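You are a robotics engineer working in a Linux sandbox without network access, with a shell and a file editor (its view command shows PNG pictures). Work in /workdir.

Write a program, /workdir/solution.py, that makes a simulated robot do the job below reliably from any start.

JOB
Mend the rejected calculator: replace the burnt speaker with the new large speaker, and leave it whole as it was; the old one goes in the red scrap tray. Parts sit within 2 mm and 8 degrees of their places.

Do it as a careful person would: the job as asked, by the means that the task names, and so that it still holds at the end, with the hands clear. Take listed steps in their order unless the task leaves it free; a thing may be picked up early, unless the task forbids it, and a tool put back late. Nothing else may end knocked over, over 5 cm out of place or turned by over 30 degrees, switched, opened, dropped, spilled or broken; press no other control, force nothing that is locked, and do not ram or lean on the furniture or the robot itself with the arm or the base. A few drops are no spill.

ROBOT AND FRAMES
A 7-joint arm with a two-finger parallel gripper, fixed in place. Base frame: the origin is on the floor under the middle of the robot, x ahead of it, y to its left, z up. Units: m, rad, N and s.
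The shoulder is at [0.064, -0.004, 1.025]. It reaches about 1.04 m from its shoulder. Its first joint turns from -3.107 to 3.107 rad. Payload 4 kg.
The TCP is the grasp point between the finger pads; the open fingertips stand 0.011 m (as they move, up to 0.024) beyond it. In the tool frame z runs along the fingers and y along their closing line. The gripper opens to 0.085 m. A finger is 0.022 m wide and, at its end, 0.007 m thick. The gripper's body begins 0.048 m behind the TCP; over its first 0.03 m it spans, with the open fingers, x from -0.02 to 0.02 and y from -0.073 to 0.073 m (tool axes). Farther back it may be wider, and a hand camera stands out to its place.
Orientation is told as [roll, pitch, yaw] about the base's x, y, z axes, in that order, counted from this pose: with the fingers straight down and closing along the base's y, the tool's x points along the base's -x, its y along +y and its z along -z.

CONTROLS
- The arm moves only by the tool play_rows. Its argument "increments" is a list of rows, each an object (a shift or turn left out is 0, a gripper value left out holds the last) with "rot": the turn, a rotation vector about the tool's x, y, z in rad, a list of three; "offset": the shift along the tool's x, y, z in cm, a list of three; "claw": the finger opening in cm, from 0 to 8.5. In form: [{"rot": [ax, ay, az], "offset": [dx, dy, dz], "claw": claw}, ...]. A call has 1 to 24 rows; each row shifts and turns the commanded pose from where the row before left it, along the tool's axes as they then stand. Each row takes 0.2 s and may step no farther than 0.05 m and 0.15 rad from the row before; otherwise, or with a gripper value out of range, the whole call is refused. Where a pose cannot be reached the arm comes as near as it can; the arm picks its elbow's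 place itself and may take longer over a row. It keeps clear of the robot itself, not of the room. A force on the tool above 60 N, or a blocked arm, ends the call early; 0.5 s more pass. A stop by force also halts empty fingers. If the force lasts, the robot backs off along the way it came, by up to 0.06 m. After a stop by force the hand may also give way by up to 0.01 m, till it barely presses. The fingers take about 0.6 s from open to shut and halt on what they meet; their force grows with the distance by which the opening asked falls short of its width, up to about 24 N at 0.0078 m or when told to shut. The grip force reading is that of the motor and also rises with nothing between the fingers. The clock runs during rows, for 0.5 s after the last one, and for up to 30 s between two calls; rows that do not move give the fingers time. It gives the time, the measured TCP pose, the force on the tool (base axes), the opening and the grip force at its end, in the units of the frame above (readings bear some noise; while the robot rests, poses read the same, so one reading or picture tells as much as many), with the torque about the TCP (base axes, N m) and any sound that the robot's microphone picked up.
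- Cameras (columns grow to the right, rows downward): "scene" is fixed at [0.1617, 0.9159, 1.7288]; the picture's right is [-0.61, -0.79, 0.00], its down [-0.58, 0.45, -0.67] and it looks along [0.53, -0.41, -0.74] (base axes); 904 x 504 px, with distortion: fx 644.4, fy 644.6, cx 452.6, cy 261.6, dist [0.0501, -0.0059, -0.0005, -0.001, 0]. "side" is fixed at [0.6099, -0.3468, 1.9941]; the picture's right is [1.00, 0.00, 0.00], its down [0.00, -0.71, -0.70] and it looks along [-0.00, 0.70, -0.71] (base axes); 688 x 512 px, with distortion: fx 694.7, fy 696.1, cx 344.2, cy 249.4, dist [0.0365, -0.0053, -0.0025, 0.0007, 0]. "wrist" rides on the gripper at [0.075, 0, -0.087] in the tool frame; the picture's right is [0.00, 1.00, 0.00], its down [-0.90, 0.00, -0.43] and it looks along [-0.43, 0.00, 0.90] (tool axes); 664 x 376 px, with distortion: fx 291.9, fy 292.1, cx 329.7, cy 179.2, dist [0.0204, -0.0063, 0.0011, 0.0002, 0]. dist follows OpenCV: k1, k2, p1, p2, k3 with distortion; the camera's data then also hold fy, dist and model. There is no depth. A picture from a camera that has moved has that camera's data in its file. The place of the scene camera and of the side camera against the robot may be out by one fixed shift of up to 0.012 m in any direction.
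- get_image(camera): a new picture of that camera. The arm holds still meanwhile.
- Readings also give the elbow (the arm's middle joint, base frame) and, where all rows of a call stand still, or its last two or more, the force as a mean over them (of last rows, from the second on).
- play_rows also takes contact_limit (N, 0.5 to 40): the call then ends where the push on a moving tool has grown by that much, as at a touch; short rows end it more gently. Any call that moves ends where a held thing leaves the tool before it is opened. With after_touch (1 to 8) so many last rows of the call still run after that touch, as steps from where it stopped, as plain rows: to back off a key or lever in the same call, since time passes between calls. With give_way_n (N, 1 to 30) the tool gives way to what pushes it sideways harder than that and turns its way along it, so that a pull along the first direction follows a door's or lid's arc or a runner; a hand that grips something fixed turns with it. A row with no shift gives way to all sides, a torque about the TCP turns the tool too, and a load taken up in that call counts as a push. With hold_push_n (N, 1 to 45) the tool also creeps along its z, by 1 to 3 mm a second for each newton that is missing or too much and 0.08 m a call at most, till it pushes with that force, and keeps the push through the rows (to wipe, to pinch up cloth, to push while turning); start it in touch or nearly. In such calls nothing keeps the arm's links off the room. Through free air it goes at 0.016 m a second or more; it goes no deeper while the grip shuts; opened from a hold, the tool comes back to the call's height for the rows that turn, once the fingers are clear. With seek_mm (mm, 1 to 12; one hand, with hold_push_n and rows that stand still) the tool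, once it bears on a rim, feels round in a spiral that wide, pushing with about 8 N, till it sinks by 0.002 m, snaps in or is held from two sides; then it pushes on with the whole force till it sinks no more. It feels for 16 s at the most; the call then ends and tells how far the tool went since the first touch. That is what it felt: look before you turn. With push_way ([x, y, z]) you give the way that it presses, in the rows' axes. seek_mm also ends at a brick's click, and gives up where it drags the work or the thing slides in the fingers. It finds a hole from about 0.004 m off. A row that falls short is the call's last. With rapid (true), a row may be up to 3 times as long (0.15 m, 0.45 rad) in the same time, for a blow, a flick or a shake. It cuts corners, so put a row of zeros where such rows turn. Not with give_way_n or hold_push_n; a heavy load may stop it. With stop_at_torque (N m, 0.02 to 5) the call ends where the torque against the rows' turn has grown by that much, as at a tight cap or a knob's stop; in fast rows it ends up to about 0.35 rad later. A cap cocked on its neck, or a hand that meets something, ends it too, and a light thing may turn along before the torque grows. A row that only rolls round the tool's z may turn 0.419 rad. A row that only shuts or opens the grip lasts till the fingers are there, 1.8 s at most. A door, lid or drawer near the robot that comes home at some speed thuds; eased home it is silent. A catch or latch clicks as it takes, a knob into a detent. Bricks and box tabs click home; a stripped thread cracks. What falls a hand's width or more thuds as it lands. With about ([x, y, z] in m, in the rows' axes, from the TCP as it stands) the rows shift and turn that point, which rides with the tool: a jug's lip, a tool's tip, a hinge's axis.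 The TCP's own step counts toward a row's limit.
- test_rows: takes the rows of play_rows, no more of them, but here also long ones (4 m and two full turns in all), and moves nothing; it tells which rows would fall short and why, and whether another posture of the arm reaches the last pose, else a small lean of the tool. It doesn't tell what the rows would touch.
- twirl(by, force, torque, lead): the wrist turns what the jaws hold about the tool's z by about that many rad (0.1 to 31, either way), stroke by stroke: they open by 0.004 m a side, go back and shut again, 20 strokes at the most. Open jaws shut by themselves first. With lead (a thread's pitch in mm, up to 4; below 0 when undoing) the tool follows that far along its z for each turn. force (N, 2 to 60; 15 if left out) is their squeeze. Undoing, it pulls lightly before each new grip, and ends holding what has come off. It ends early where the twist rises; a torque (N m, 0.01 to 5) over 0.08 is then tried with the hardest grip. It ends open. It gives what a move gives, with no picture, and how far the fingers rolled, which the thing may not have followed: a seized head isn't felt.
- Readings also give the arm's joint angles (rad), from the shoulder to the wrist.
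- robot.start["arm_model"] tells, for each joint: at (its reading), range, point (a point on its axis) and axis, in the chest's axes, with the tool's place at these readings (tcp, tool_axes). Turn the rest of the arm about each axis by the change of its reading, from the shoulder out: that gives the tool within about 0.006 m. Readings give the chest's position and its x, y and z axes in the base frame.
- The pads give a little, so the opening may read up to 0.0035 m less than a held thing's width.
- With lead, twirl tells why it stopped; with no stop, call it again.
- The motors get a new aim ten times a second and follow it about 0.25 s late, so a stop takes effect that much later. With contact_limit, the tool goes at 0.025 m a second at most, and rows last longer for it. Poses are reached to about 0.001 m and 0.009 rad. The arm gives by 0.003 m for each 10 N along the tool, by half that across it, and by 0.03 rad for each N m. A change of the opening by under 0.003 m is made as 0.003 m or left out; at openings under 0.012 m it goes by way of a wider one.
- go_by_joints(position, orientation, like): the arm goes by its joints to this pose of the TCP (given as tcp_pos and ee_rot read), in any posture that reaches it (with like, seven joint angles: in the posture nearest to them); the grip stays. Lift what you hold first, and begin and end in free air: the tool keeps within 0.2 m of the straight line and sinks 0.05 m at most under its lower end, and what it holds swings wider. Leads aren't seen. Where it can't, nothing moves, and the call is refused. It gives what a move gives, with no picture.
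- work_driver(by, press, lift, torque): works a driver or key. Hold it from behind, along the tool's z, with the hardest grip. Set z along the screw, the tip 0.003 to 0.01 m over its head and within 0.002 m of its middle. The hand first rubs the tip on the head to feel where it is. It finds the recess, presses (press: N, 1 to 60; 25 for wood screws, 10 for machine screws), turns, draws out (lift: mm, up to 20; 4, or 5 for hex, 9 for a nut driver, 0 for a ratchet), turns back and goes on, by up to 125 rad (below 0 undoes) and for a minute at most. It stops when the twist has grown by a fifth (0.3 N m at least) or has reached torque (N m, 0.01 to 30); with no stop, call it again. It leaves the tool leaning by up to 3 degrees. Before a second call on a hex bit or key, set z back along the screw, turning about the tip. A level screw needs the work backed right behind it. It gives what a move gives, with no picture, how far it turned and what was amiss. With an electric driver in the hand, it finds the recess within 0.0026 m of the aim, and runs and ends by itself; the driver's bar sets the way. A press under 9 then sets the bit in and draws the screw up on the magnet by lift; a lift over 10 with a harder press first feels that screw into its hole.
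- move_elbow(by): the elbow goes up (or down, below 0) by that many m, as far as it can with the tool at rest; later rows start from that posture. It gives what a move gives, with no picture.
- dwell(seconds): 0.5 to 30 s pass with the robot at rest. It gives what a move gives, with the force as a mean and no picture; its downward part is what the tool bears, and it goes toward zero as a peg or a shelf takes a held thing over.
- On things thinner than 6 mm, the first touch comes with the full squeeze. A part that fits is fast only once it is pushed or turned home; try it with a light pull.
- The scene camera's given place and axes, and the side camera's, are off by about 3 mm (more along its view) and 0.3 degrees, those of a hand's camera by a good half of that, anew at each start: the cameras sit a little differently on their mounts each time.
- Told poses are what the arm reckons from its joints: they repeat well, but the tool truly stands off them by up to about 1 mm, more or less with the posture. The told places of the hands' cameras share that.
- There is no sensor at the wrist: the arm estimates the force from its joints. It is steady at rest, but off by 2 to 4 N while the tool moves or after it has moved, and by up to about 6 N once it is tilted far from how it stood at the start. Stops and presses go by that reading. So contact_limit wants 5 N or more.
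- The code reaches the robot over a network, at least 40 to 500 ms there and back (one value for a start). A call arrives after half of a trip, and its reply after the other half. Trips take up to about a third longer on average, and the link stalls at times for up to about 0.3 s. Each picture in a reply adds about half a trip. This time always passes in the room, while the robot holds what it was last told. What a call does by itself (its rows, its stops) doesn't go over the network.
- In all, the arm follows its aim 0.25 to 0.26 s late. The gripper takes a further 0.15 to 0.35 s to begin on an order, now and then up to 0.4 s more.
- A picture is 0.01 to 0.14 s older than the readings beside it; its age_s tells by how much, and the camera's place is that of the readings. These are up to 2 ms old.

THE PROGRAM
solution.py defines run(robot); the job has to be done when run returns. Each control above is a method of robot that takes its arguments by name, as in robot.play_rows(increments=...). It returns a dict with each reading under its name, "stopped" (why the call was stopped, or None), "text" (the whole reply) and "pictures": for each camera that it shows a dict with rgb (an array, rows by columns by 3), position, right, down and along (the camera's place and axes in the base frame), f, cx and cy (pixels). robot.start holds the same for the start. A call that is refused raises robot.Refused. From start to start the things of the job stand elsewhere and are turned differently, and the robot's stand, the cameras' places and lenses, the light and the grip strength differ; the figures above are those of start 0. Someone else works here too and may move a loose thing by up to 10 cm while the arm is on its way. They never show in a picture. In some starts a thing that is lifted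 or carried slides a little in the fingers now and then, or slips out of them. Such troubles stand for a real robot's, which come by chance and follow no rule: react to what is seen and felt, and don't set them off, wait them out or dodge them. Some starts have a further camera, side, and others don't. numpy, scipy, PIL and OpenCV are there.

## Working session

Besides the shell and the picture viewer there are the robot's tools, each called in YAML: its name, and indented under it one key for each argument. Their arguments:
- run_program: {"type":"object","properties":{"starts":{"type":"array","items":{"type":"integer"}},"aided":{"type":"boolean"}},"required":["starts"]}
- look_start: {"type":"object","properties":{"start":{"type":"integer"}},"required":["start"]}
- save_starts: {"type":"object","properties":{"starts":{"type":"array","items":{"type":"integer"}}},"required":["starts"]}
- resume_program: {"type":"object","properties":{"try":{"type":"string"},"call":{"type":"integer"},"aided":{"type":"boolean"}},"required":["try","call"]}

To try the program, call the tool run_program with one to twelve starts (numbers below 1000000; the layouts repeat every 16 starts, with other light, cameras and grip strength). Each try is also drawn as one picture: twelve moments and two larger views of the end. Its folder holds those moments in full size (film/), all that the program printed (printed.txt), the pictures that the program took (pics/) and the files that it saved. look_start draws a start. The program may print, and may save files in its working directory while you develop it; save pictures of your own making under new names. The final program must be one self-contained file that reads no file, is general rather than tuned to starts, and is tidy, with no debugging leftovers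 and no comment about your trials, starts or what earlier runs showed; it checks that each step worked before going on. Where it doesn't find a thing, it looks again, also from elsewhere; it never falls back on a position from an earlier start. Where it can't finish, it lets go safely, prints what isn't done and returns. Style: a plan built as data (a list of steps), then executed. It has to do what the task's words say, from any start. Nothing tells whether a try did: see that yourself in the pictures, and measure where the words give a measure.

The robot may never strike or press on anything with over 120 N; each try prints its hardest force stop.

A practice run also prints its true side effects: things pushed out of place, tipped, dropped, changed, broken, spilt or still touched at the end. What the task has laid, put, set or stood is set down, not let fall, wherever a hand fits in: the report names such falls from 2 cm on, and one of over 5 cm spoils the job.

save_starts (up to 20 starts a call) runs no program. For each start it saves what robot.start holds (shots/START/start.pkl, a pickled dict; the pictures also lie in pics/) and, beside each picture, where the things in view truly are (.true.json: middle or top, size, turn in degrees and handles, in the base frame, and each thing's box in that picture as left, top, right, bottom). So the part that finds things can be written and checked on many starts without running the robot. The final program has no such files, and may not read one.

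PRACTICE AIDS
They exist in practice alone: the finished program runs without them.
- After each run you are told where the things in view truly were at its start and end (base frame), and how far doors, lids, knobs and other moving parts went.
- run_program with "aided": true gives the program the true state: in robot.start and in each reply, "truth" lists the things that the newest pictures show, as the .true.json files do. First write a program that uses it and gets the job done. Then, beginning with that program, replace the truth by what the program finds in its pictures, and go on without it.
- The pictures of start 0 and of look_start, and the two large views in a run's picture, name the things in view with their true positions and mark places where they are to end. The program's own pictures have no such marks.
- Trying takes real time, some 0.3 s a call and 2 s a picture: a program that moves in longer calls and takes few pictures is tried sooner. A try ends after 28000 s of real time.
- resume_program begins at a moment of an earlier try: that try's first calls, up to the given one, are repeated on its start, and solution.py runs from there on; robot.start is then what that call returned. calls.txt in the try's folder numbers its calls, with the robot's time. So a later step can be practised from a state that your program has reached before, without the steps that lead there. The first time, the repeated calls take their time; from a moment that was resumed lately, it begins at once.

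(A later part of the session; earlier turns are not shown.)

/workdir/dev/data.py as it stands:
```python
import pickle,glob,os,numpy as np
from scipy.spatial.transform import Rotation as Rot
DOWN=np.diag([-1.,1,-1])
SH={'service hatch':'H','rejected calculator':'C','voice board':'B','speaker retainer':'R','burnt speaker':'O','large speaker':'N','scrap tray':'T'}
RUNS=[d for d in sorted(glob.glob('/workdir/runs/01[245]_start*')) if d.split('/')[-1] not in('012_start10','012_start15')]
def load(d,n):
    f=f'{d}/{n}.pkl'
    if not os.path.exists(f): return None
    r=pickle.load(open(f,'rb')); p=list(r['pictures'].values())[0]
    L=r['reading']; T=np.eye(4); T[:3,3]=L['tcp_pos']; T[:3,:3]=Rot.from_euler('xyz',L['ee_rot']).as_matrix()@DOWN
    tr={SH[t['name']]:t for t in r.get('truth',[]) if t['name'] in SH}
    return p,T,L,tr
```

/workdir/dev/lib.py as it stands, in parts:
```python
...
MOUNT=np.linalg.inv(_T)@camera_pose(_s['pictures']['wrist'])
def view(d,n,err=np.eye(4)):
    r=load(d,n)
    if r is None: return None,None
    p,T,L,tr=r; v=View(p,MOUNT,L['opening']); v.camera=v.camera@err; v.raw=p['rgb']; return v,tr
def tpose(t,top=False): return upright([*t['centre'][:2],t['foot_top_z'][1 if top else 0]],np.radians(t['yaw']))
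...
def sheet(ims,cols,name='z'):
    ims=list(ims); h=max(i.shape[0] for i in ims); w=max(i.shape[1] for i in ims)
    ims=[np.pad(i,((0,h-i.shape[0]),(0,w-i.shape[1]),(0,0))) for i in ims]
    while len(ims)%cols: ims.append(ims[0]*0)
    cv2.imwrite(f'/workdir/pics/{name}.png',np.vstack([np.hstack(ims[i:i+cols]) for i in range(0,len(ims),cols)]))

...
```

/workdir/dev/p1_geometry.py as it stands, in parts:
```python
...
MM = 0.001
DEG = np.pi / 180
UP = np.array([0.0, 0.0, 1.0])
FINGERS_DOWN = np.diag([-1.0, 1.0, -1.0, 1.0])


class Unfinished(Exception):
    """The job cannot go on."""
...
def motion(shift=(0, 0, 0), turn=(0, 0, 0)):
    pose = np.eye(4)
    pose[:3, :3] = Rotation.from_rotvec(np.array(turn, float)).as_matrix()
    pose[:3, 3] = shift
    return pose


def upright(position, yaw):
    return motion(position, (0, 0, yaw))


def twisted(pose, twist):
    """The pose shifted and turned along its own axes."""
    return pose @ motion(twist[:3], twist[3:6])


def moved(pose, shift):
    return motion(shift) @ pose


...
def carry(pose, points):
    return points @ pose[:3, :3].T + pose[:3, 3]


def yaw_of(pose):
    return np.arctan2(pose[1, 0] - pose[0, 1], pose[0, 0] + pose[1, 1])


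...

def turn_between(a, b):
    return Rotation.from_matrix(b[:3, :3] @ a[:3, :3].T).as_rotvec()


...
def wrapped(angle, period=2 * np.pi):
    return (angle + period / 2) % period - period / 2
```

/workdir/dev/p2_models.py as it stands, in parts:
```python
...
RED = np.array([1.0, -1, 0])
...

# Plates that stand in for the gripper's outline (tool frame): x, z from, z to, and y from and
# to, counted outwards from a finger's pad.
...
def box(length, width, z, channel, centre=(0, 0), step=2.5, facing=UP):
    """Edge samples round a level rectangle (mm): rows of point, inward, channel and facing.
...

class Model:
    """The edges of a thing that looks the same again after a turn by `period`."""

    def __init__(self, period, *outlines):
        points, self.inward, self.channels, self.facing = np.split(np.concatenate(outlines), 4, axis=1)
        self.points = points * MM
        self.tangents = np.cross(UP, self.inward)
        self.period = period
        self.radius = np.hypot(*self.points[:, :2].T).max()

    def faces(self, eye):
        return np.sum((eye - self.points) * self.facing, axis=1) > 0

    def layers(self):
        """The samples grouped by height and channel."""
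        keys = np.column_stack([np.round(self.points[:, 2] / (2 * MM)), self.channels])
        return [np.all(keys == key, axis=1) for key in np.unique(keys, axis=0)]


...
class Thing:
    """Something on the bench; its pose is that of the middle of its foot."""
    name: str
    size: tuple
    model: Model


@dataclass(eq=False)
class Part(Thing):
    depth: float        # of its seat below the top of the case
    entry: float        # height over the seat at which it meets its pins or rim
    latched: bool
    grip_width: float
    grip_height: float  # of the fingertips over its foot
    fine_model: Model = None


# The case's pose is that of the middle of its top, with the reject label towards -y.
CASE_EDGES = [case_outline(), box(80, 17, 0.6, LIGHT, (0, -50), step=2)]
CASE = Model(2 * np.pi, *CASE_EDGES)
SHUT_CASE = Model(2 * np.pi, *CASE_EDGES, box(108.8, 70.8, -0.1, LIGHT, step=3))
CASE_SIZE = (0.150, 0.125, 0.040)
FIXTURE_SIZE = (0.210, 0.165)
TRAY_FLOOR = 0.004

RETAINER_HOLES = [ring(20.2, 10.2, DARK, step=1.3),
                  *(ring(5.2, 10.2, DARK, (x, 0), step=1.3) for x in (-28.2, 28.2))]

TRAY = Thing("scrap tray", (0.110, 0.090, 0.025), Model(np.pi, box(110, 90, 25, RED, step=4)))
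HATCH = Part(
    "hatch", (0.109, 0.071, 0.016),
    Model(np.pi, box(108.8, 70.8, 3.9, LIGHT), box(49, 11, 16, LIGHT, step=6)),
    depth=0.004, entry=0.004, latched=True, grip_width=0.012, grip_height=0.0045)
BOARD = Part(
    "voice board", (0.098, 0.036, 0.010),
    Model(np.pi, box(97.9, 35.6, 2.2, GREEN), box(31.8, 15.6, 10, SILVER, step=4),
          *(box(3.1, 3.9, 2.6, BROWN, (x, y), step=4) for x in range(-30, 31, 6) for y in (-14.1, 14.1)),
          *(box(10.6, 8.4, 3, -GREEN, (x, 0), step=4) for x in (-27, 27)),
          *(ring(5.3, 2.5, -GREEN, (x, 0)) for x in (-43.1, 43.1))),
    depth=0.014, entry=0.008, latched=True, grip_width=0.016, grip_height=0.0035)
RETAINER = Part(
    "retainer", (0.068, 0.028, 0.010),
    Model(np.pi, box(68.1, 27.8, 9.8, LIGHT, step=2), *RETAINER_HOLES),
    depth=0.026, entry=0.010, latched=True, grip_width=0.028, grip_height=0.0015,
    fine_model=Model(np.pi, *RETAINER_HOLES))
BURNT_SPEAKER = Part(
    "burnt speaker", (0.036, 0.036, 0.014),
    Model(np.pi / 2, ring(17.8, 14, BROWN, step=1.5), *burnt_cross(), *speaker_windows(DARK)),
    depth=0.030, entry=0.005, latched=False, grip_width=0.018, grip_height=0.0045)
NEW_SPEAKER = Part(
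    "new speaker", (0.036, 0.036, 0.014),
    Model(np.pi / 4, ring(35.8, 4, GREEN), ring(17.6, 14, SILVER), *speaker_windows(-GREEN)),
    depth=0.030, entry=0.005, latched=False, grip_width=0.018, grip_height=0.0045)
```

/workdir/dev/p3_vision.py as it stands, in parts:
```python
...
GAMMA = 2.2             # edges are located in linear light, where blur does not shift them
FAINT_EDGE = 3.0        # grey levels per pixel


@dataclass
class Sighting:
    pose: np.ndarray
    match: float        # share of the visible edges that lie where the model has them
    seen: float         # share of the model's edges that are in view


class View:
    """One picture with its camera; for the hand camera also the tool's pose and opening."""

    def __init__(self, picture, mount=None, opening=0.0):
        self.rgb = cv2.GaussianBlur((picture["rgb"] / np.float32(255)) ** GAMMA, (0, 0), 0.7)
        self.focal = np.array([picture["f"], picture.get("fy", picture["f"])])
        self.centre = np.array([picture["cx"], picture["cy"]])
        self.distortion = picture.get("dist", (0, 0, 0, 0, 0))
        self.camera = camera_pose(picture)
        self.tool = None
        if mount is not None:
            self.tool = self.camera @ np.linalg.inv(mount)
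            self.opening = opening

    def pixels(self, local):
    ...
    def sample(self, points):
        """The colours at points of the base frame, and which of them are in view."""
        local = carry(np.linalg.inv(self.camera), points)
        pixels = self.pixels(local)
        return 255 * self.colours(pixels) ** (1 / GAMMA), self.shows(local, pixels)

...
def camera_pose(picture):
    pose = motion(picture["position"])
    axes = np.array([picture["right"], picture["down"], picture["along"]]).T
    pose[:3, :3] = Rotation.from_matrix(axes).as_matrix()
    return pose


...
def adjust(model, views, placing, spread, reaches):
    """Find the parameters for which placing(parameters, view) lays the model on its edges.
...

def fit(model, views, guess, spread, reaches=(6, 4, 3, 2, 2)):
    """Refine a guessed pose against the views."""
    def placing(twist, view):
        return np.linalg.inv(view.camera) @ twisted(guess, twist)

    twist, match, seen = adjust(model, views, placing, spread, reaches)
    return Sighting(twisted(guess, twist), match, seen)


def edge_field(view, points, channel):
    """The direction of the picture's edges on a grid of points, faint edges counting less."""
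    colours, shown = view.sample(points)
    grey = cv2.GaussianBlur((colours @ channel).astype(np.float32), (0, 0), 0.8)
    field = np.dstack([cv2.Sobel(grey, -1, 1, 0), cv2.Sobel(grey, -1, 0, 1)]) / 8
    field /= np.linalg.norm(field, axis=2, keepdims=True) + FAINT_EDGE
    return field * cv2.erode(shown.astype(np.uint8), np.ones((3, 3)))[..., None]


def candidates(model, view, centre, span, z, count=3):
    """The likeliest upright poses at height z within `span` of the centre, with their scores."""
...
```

```bash
cd /workdir/dev && python3 - <<'E'
s=open('p1_geometry.py').read()
s=s.replace('''FINGERS_DOWN = np.diag([-1.0, 1.0, -1.0, 1.0])
''','')
s=s.replace('''def turn_between(a, b):
    return Rotation.from_matrix(b[:3, :3] @ a[:3, :3].T).as_rotvec()
''','''def turn_of(pose):
    return Rotation.from_matrix(pose[:3, :3]).as_rotvec()


def spun(pose, angle):
    return pose @ upright((0, 0, 0), angle)


def spun_towards(pose, yaw, period):
    """Of the poses that lie whole periods apart, the one nearest to the yaw."""
    return spun(pose, period * round(wrapped(yaw - yaw_of(pose)) / period))


def tipped(pose, turn):
    """The pose turned where it stands, about the base's axes."""
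    return motion(pose[:3, 3], turn) @ moved(pose, -pose[:3, 3])
''')
open('p1_geometry.py','w').write(s)

s=open('p2_models.py').read()
s=s.replace('''# Plates that''','''# Ranges of (red - green) / (red + green).
GREENISH, GREYISH, BROWNISH, REDDISH, ANY_TINT = (-1, -0.03), (-0.1, 0.1), (0.12, 0.4), (0.3, 1), (-1, 1)

# Plates that''')
s=s.replace('''    """The edges of a thing that looks the same again after a turn by `period`."""

    def __init__(self, period, *outlines):''','''    """The edges of a thing that looks the same again after a turn by `period`.

    `tint` is the range of its redness just inside the first outline."""

    def __init__(self, period, tint, *outlines):''')
s=s.replace('''        self.period = period
''','''        self.period, self.tint = period, tint
        self.surface = (self.points + 2 * MM * self.inward)[:len(outlines[0])]
''')
s=s.replace('''class Model:''','''def tray_outline():
    """The rim without its rounded corners."""
    rows = box(111, 91, 25, RED, step=4)
    return rows[(np.abs(rows[:, :2]) < (46, 36)).any(axis=1)]


class Model:''')
s=s.replace("CASE = Model(2 * np.pi, ","CASE = Model(2 * np.pi, ANY_TINT, ").replace("Model(np.pi, box(110, 90, 25, RED, step=4))","Model(np.pi, REDDISH, tray_outline())")
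s=s.replace("Model(np.pi, box(108.8","Model(np.pi, GREYISH, box(108.8").replace("Model(np.pi, box(97.9","Model(np.pi, GREENISH, box(97.9").replace("Model(np.pi, box(68.1","Model(np.pi, GREYISH, box(68.1")
s=s.replace("Model(np.pi, *RET","Model(np.pi, ANY_TINT, *RET").replace("Model(np.pi / 2, ","Model(np.pi / 2, BROWNISH, ").replace("Model(np.pi / 4, ","Model(np.pi / 4, GREENISH, ")
s=s.replace("grip_height=0.0045","grip_height=0.0048").replace("grip_height=0.0035","grip_height=0.0038").replace("grip_height=0.0015","grip_height=0.0018")
s=s.replace('''    model: Model


@dataclass(eq=False)''','''    model: Model

    @property
    def room(self):
        return np.array(self.size[:2])


@dataclass(eq=False)''')
s=s.replace('''    fine_model: Model = None
''','''    fine_model: Model = None

    @property
    def opening(self):
        return self.grip_width + 0.011

    @property
    def room(self):
        """Its outline together with the open fingers."""
        return np.maximum(self.size[:2], (0, self.opening + 0.018))

    @property
    def is_round(self):
        return self.size[0] == self.size[1]
''')
open('p2_models.py','w').write(s)

s=open('p3_vision.py').read()
s=s.replace('''FAINT_EDGE = 3.0        # grey levels per pixel
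''','''FAINT_EDGE = 3.0        # grey levels per pixel

# How far a thing is likely to be from a guess, along and about its own axes.
LEVEL = (0.005, 0.005, 0.001, 0.003, 0.003, 0.2)
ANY_HEIGHT = (0.02, 0.02, 0.03, 0.003, 0.003, 0.1)
ASKEW = (0.005, 0.005, 0.01, 0.2, 0.2, 0.2)
''')
s=s.replace('''    seen: float         # share of the model's edges that are in view
''','''    seen: float         # share of the model's edges that are in view

    @property
    def score(self):
        return self.match * min(1.0, self.seen / 0.5)

    @property
    def sure(self):
        return self.score > 0.68
''')
s=s.replace('''    """One picture with its camera; for the hand camera also the tool's pose and opening."""

    def __init__(self, picture, mount=None, opening=0.0):''','''    """One picture with its camera's pose; for the hand camera also the tool's, and its opening."""

    def __init__(self, picture, camera, tool=None, opening=0.0):''')
s=s.replace('''        self.camera = camera_pose(picture)
        self.tool = None
        if mount is not None:
            self.tool = self.camera @ np.linalg.inv(mount)
            self.opening = opening
''','''        self.camera, self.tool, self.opening = camera, tool, opening
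''')
i=s.index('def fit('); j=s.index('def edge_field')
s=s[:i]+'''def has_tint(model, view, pose):
    colours, shown = view.sample(carry(pose, model.surface))
    red, green, _ = colours[shown].T
    return shown.any() and model.tint[0] <= np.median((red - green) / (red + green + 1)) <= model.tint[1]


def fit(model, view, guess, spread, reaches=(8, 6, 4, 3, 2, 2)):
    """Refine a guessed pose against a view."""
    to_camera = np.linalg.inv(view.camera)
    twist, match, seen = adjust(model, [view], lambda trial, _: to_camera @ twisted(guess, trial), spread, reaches)
    pose = twisted(guess, twist)
    return Sighting(pose, match * has_tint(model, view, pose), seen)


def best_of(sightings, margin=0.0):
    """The best sighting; the first one unless another beats it by the margin."""
    best = max(sightings, key=lambda sighting: sighting.score)
    return best if best.score > sightings[0].score + margin else sightings[0]


def settle(model, view, guess):
    """Fit a thing that rests at the guessed height and tilt, unless it clearly lies otherwise."""
    level = fit(model, view, guess, LEVEL, (5, 4, 3, 2, 2))
    if level.score > 0.9:
        return level
    return best_of([level, fit(model, view, level.pose, ASKEW)], margin=0.1)


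'''+s[j:]
s+='''def find(model, view, centre, span, heights, refine=settle):
    """The best sighting of a thing at one of the heights, within `span` of the centre."""
    found = [candidate for z in heights for candidate in candidates(model, view, centre, span, z)]
    found.sort(key=lambda candidate: -candidate[0])
    return best_of([refine(model, view, pose) for _, pose in found[:5]])


'''
open('p3_vision.py','w').write(s)
s=open('lib.py').read()
s=s.replace("v=View(p,MOUNT,L['opening']); v.camera=v.camera@err;","c=camera_pose(p); v=View(p,c@err,c@np.linalg.inv(MOUNT),L['opening']);")
open('lib.py','w').write(s)
E
cat > p4_bench.py <<'E'
# ---------------------------------------------------------------- the bench

class Bench:
    """A map of what is not bare mat round the calculator."""

    CELL = 0.004

    def __init__(self, case, views, places):
        self.frame = moved(case, -CASE_SIZE[2] * UP)
        ticks = self.CELL * np.arange(-110, 111)
        self.points = carry(self.frame, np.dstack([*np.meshgrid(ticks, ticks), np.zeros((len(ticks),) * 2)]))
        self.fixture = self.area(self.frame, FIXTURE_SIZE)
        known = self.area(self.frame, np.add(FIXTURE_SIZE, 0.03))
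        surround = self.area(self.frame, np.add(FIXTURE_SIZE, 0.08)) & ~known
        for thing, pose in places.items():
            known |= self.area(pose, thing.room + 0.016 + thing.size[2])
        bare = self.like_the_mat(views, surround) | known
        self.clutter = cv2.medianBlur((~bare).astype(np.uint8), 3) > 0

    def like_the_mat(self, views, surround):
        """The cells that some view shows in the hue of the mat round the fixture."""
        tints = []
        for view in views:
            colours, shown = view.sample(self.points)
            red, green, blue = np.moveaxis(colours, 2, 0)
            tints.append(shown * ((red - green) + 1j * ((red + green) / 2 - blue)) / (colours.mean(axis=2) + 10))
        tints = np.array(tints)
        samples = tints[(tints != 0) & surround]
        likeness = tints / (np.median(samples.real) + 1j * np.median(samples.imag))
        return np.any((np.abs(np.angle(likeness)) < 20 * DEG) & (np.abs(likeness) > 0.3), axis=0)

    def area(self, pose, size):
        """The cells under a rectangle round the pose."""
        local = carry(np.linalg.inv(upright(pose[:3, 3], yaw_of(pose))), self.points)
        return np.all(np.abs(local[..., :2]) < np.divide(size, 2), axis=2)

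    def hand_area(self, hand):
        """The cells under the gripper's body and the camera."""
        return self.area(hand, (0.05, 0.15)) | self.area(hand @ motion((-0.07, 0, 0)), (0.09, 0.09))

    def taken(self, places):
        return np.any([self.clutter, self.fixture, *(self.area(pose, thing.room) for thing, pose in places.items())],
                      axis=0)

    def crowding(self, hand, opening, places):
        """How much stands in the way of the fingers and, less so, of the hand above them."""
        fingers = self.area(hand, (0.028, opening + 0.028))
        return 5 * self.taken(places)[fingers].sum() / max(fingers.sum(), 1) + self.share(self.hand_area(hand))

    def share(self, area):
        return self.clutter[area].mean() if area.any() else 1.0

    def free_spot(self, part, places, shoulder, reach):
        """A place near the calculator where the part can be set down and taken up again."""
        def overlap(layer, area):
            return cv2.filter2D(layer.astype(np.float32), -1, (area / area.sum()).astype(np.float32))

        taken = self.taken(places)
        too_far = np.linalg.norm((self.points - shoulder)[..., :2], axis=2) > reach
        distance = np.linalg.norm(self.points - self.frame[:3, 3], axis=2)
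        options = []
        for turn, surcharge in ((-np.pi / 2, 0), (0, 0.05)):
            pose = spun(self.frame, turn)
            cost = (distance + surcharge + 0.5 * overlap(taken, self.area(pose, part.room + 0.05))
                    + overlap(self.clutter, self.hand_area(pose)))
            cost[too_far | (overlap(taken, self.area(pose, part.room + 0.014)) > 1e-4)] = np.inf
            options.append((cost.min(), upright(self.points.reshape(-1, 3)[cost.argmin()], yaw_of(pose))))
        cost, spot = min(options, key=lambda option: option[0])
        if np.isinf(cost):
            raise Unfinished(f"there is no free place for the {part.name}")
        return spot


E
cat > t16.py <<'E'
from lib import *
import time
cal=pickle.load(open('cal.pkl','rb')); ims=[]
for d in RUNS:
    C,err=cal[d]; vs=[view(d,n,err)[0] for n in('s0','s1','s2')]; t0=time.time()
    places={}
    for th in(TRAY,NEW_SPEAKER):
        s=best_of([find(th.model,v,v.tool[:2,3],0.3,[0.76]) for v in (vs[0],vs[2])]); assert s.sure; places[th]=s.pose
    b=Bench(C,vs,places); o=d[-7:]
    for p in(HATCH,BOARD,RETAINER,BURNT_SPEAKER):
        try: places[p]=b.free_spot(p,places,np.array([0.06,0,1.025]),0.712)
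        except Unfinished as e: o+=' NONE'; continue
        l=np.linalg.inv(C)@places[p]; o+=f' {l[:2,3]*1000//1} {yaw_of(l)/DEG:.0f}'
    print(o,round(time.time()-t0,1))
    c,ok=vs[1].sample(b.points); c0,ok0=vs[0].sample(b.points); c=np.where(ok0[...,None],c0,c*ok[...,None])
    im=c[:,:,::-1].astype(np.uint8).copy(); im[b.clutter]=im[b.clutter]//2+np.array([0,0,90],np.uint8)
    for th,P in places.items(): im[b.area(P,th.size[:2])]=(255,200,0) if th in(HATCH,BOARD,RETAINER) else (0,255,255)
    r=np.linalg.norm(b.points[...,:2]-(0.06,0),axis=2); im[abs(r-0.712)<0.002]=255
    im=cv2.resize(im[::-1][35:155],None,fx=2,fy=2,interpolation=cv2.INTER_NEAREST); cv2.putText(im,d[-7:],(5,20),0,0.6,(255,255,255),2); ims.append(im)
sheet(ims,4)
E
python3 t16.py
```

```text
_start1 [-169.    0.] -90 [151.  28.] -90 [-161.  104.] -90 [-81. 108.] -90 1.6
start11 [-169.  -37.] -90 [147.   3.] -90 [235. -69.] -90 [-245.  -81.] -90 1.5
start12 [-168.   -9.] -90 [268. -53.] -90 [-236.  -69.] -90 [-156.  -89.] -90 1.5
_start7 [-169.  -20.] -90 [235. -56.] -90 [-237.  -68.] -90 [155. -20.] -90 1.5
start10 [-169.   -1.] -90 [151.  31.] -90 [-241.  -69.] -90 [-157.  -85.] -90 1.5
start15 [-169.    0.] -90 [151.  52.] -90 [275.   0.] -90 [-157.  -84.] -90 1.5
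_start2 [-168.    0.] -90 [152.  28.] -90 [-236.  -68.] -90 [-156.  -84.] -90 1.4
_start3 [-169.   -1.] -90 [151.  11.] -90 [-237.  -69.] -90 [-157.  -85.] -90 1.4
_start4 [-168.    0.] -90 [-236.  -52.] -90 [264. -68.] -90 [-156.  -84.] -90 1.5
_start8 [-168.    0.] -90 [  0. 128.] -0 [160. -68.] -90 [-100.  124.] -90 1.5
start13 [-169.    0.] -90 [ -1. 128.] 0 [-105.  132.] -90 [155. -84.] -90 1.5
start14 [-169.    0.] -90 [-237.  -52.] -90 [139.  52.] -90 [-157.  -84.] -90 1.5
start16 [-168.    0.] -90 [-232.  -52.] -90 [192. -68.] -90 [-156.  -84.] -90 1.4
start17 [-168.   -1.] -90 [152.  31.] -90 [-152.  103.] -90 [-72. 107.] -90 1.5
start27 [-168.  -37.] -90 [148.   3.] -90 [236. -69.] -90 [-240.  -81.] -90 1.4
_start5 [-168.    0.] -90 [152.   8.] -90 [-76. 140.] -90 [  0. 132.] -0 1.4
_start6 [-169.    0.] -90 [-237.  -52.] -90 [247. -68.] -90 [-157.  -84.] -90 1.5
_start9 [-168.    0.] -90 [-232.  -52.] -90 [228. -68.] -90 [-156.  -84.] -90 1.5
```

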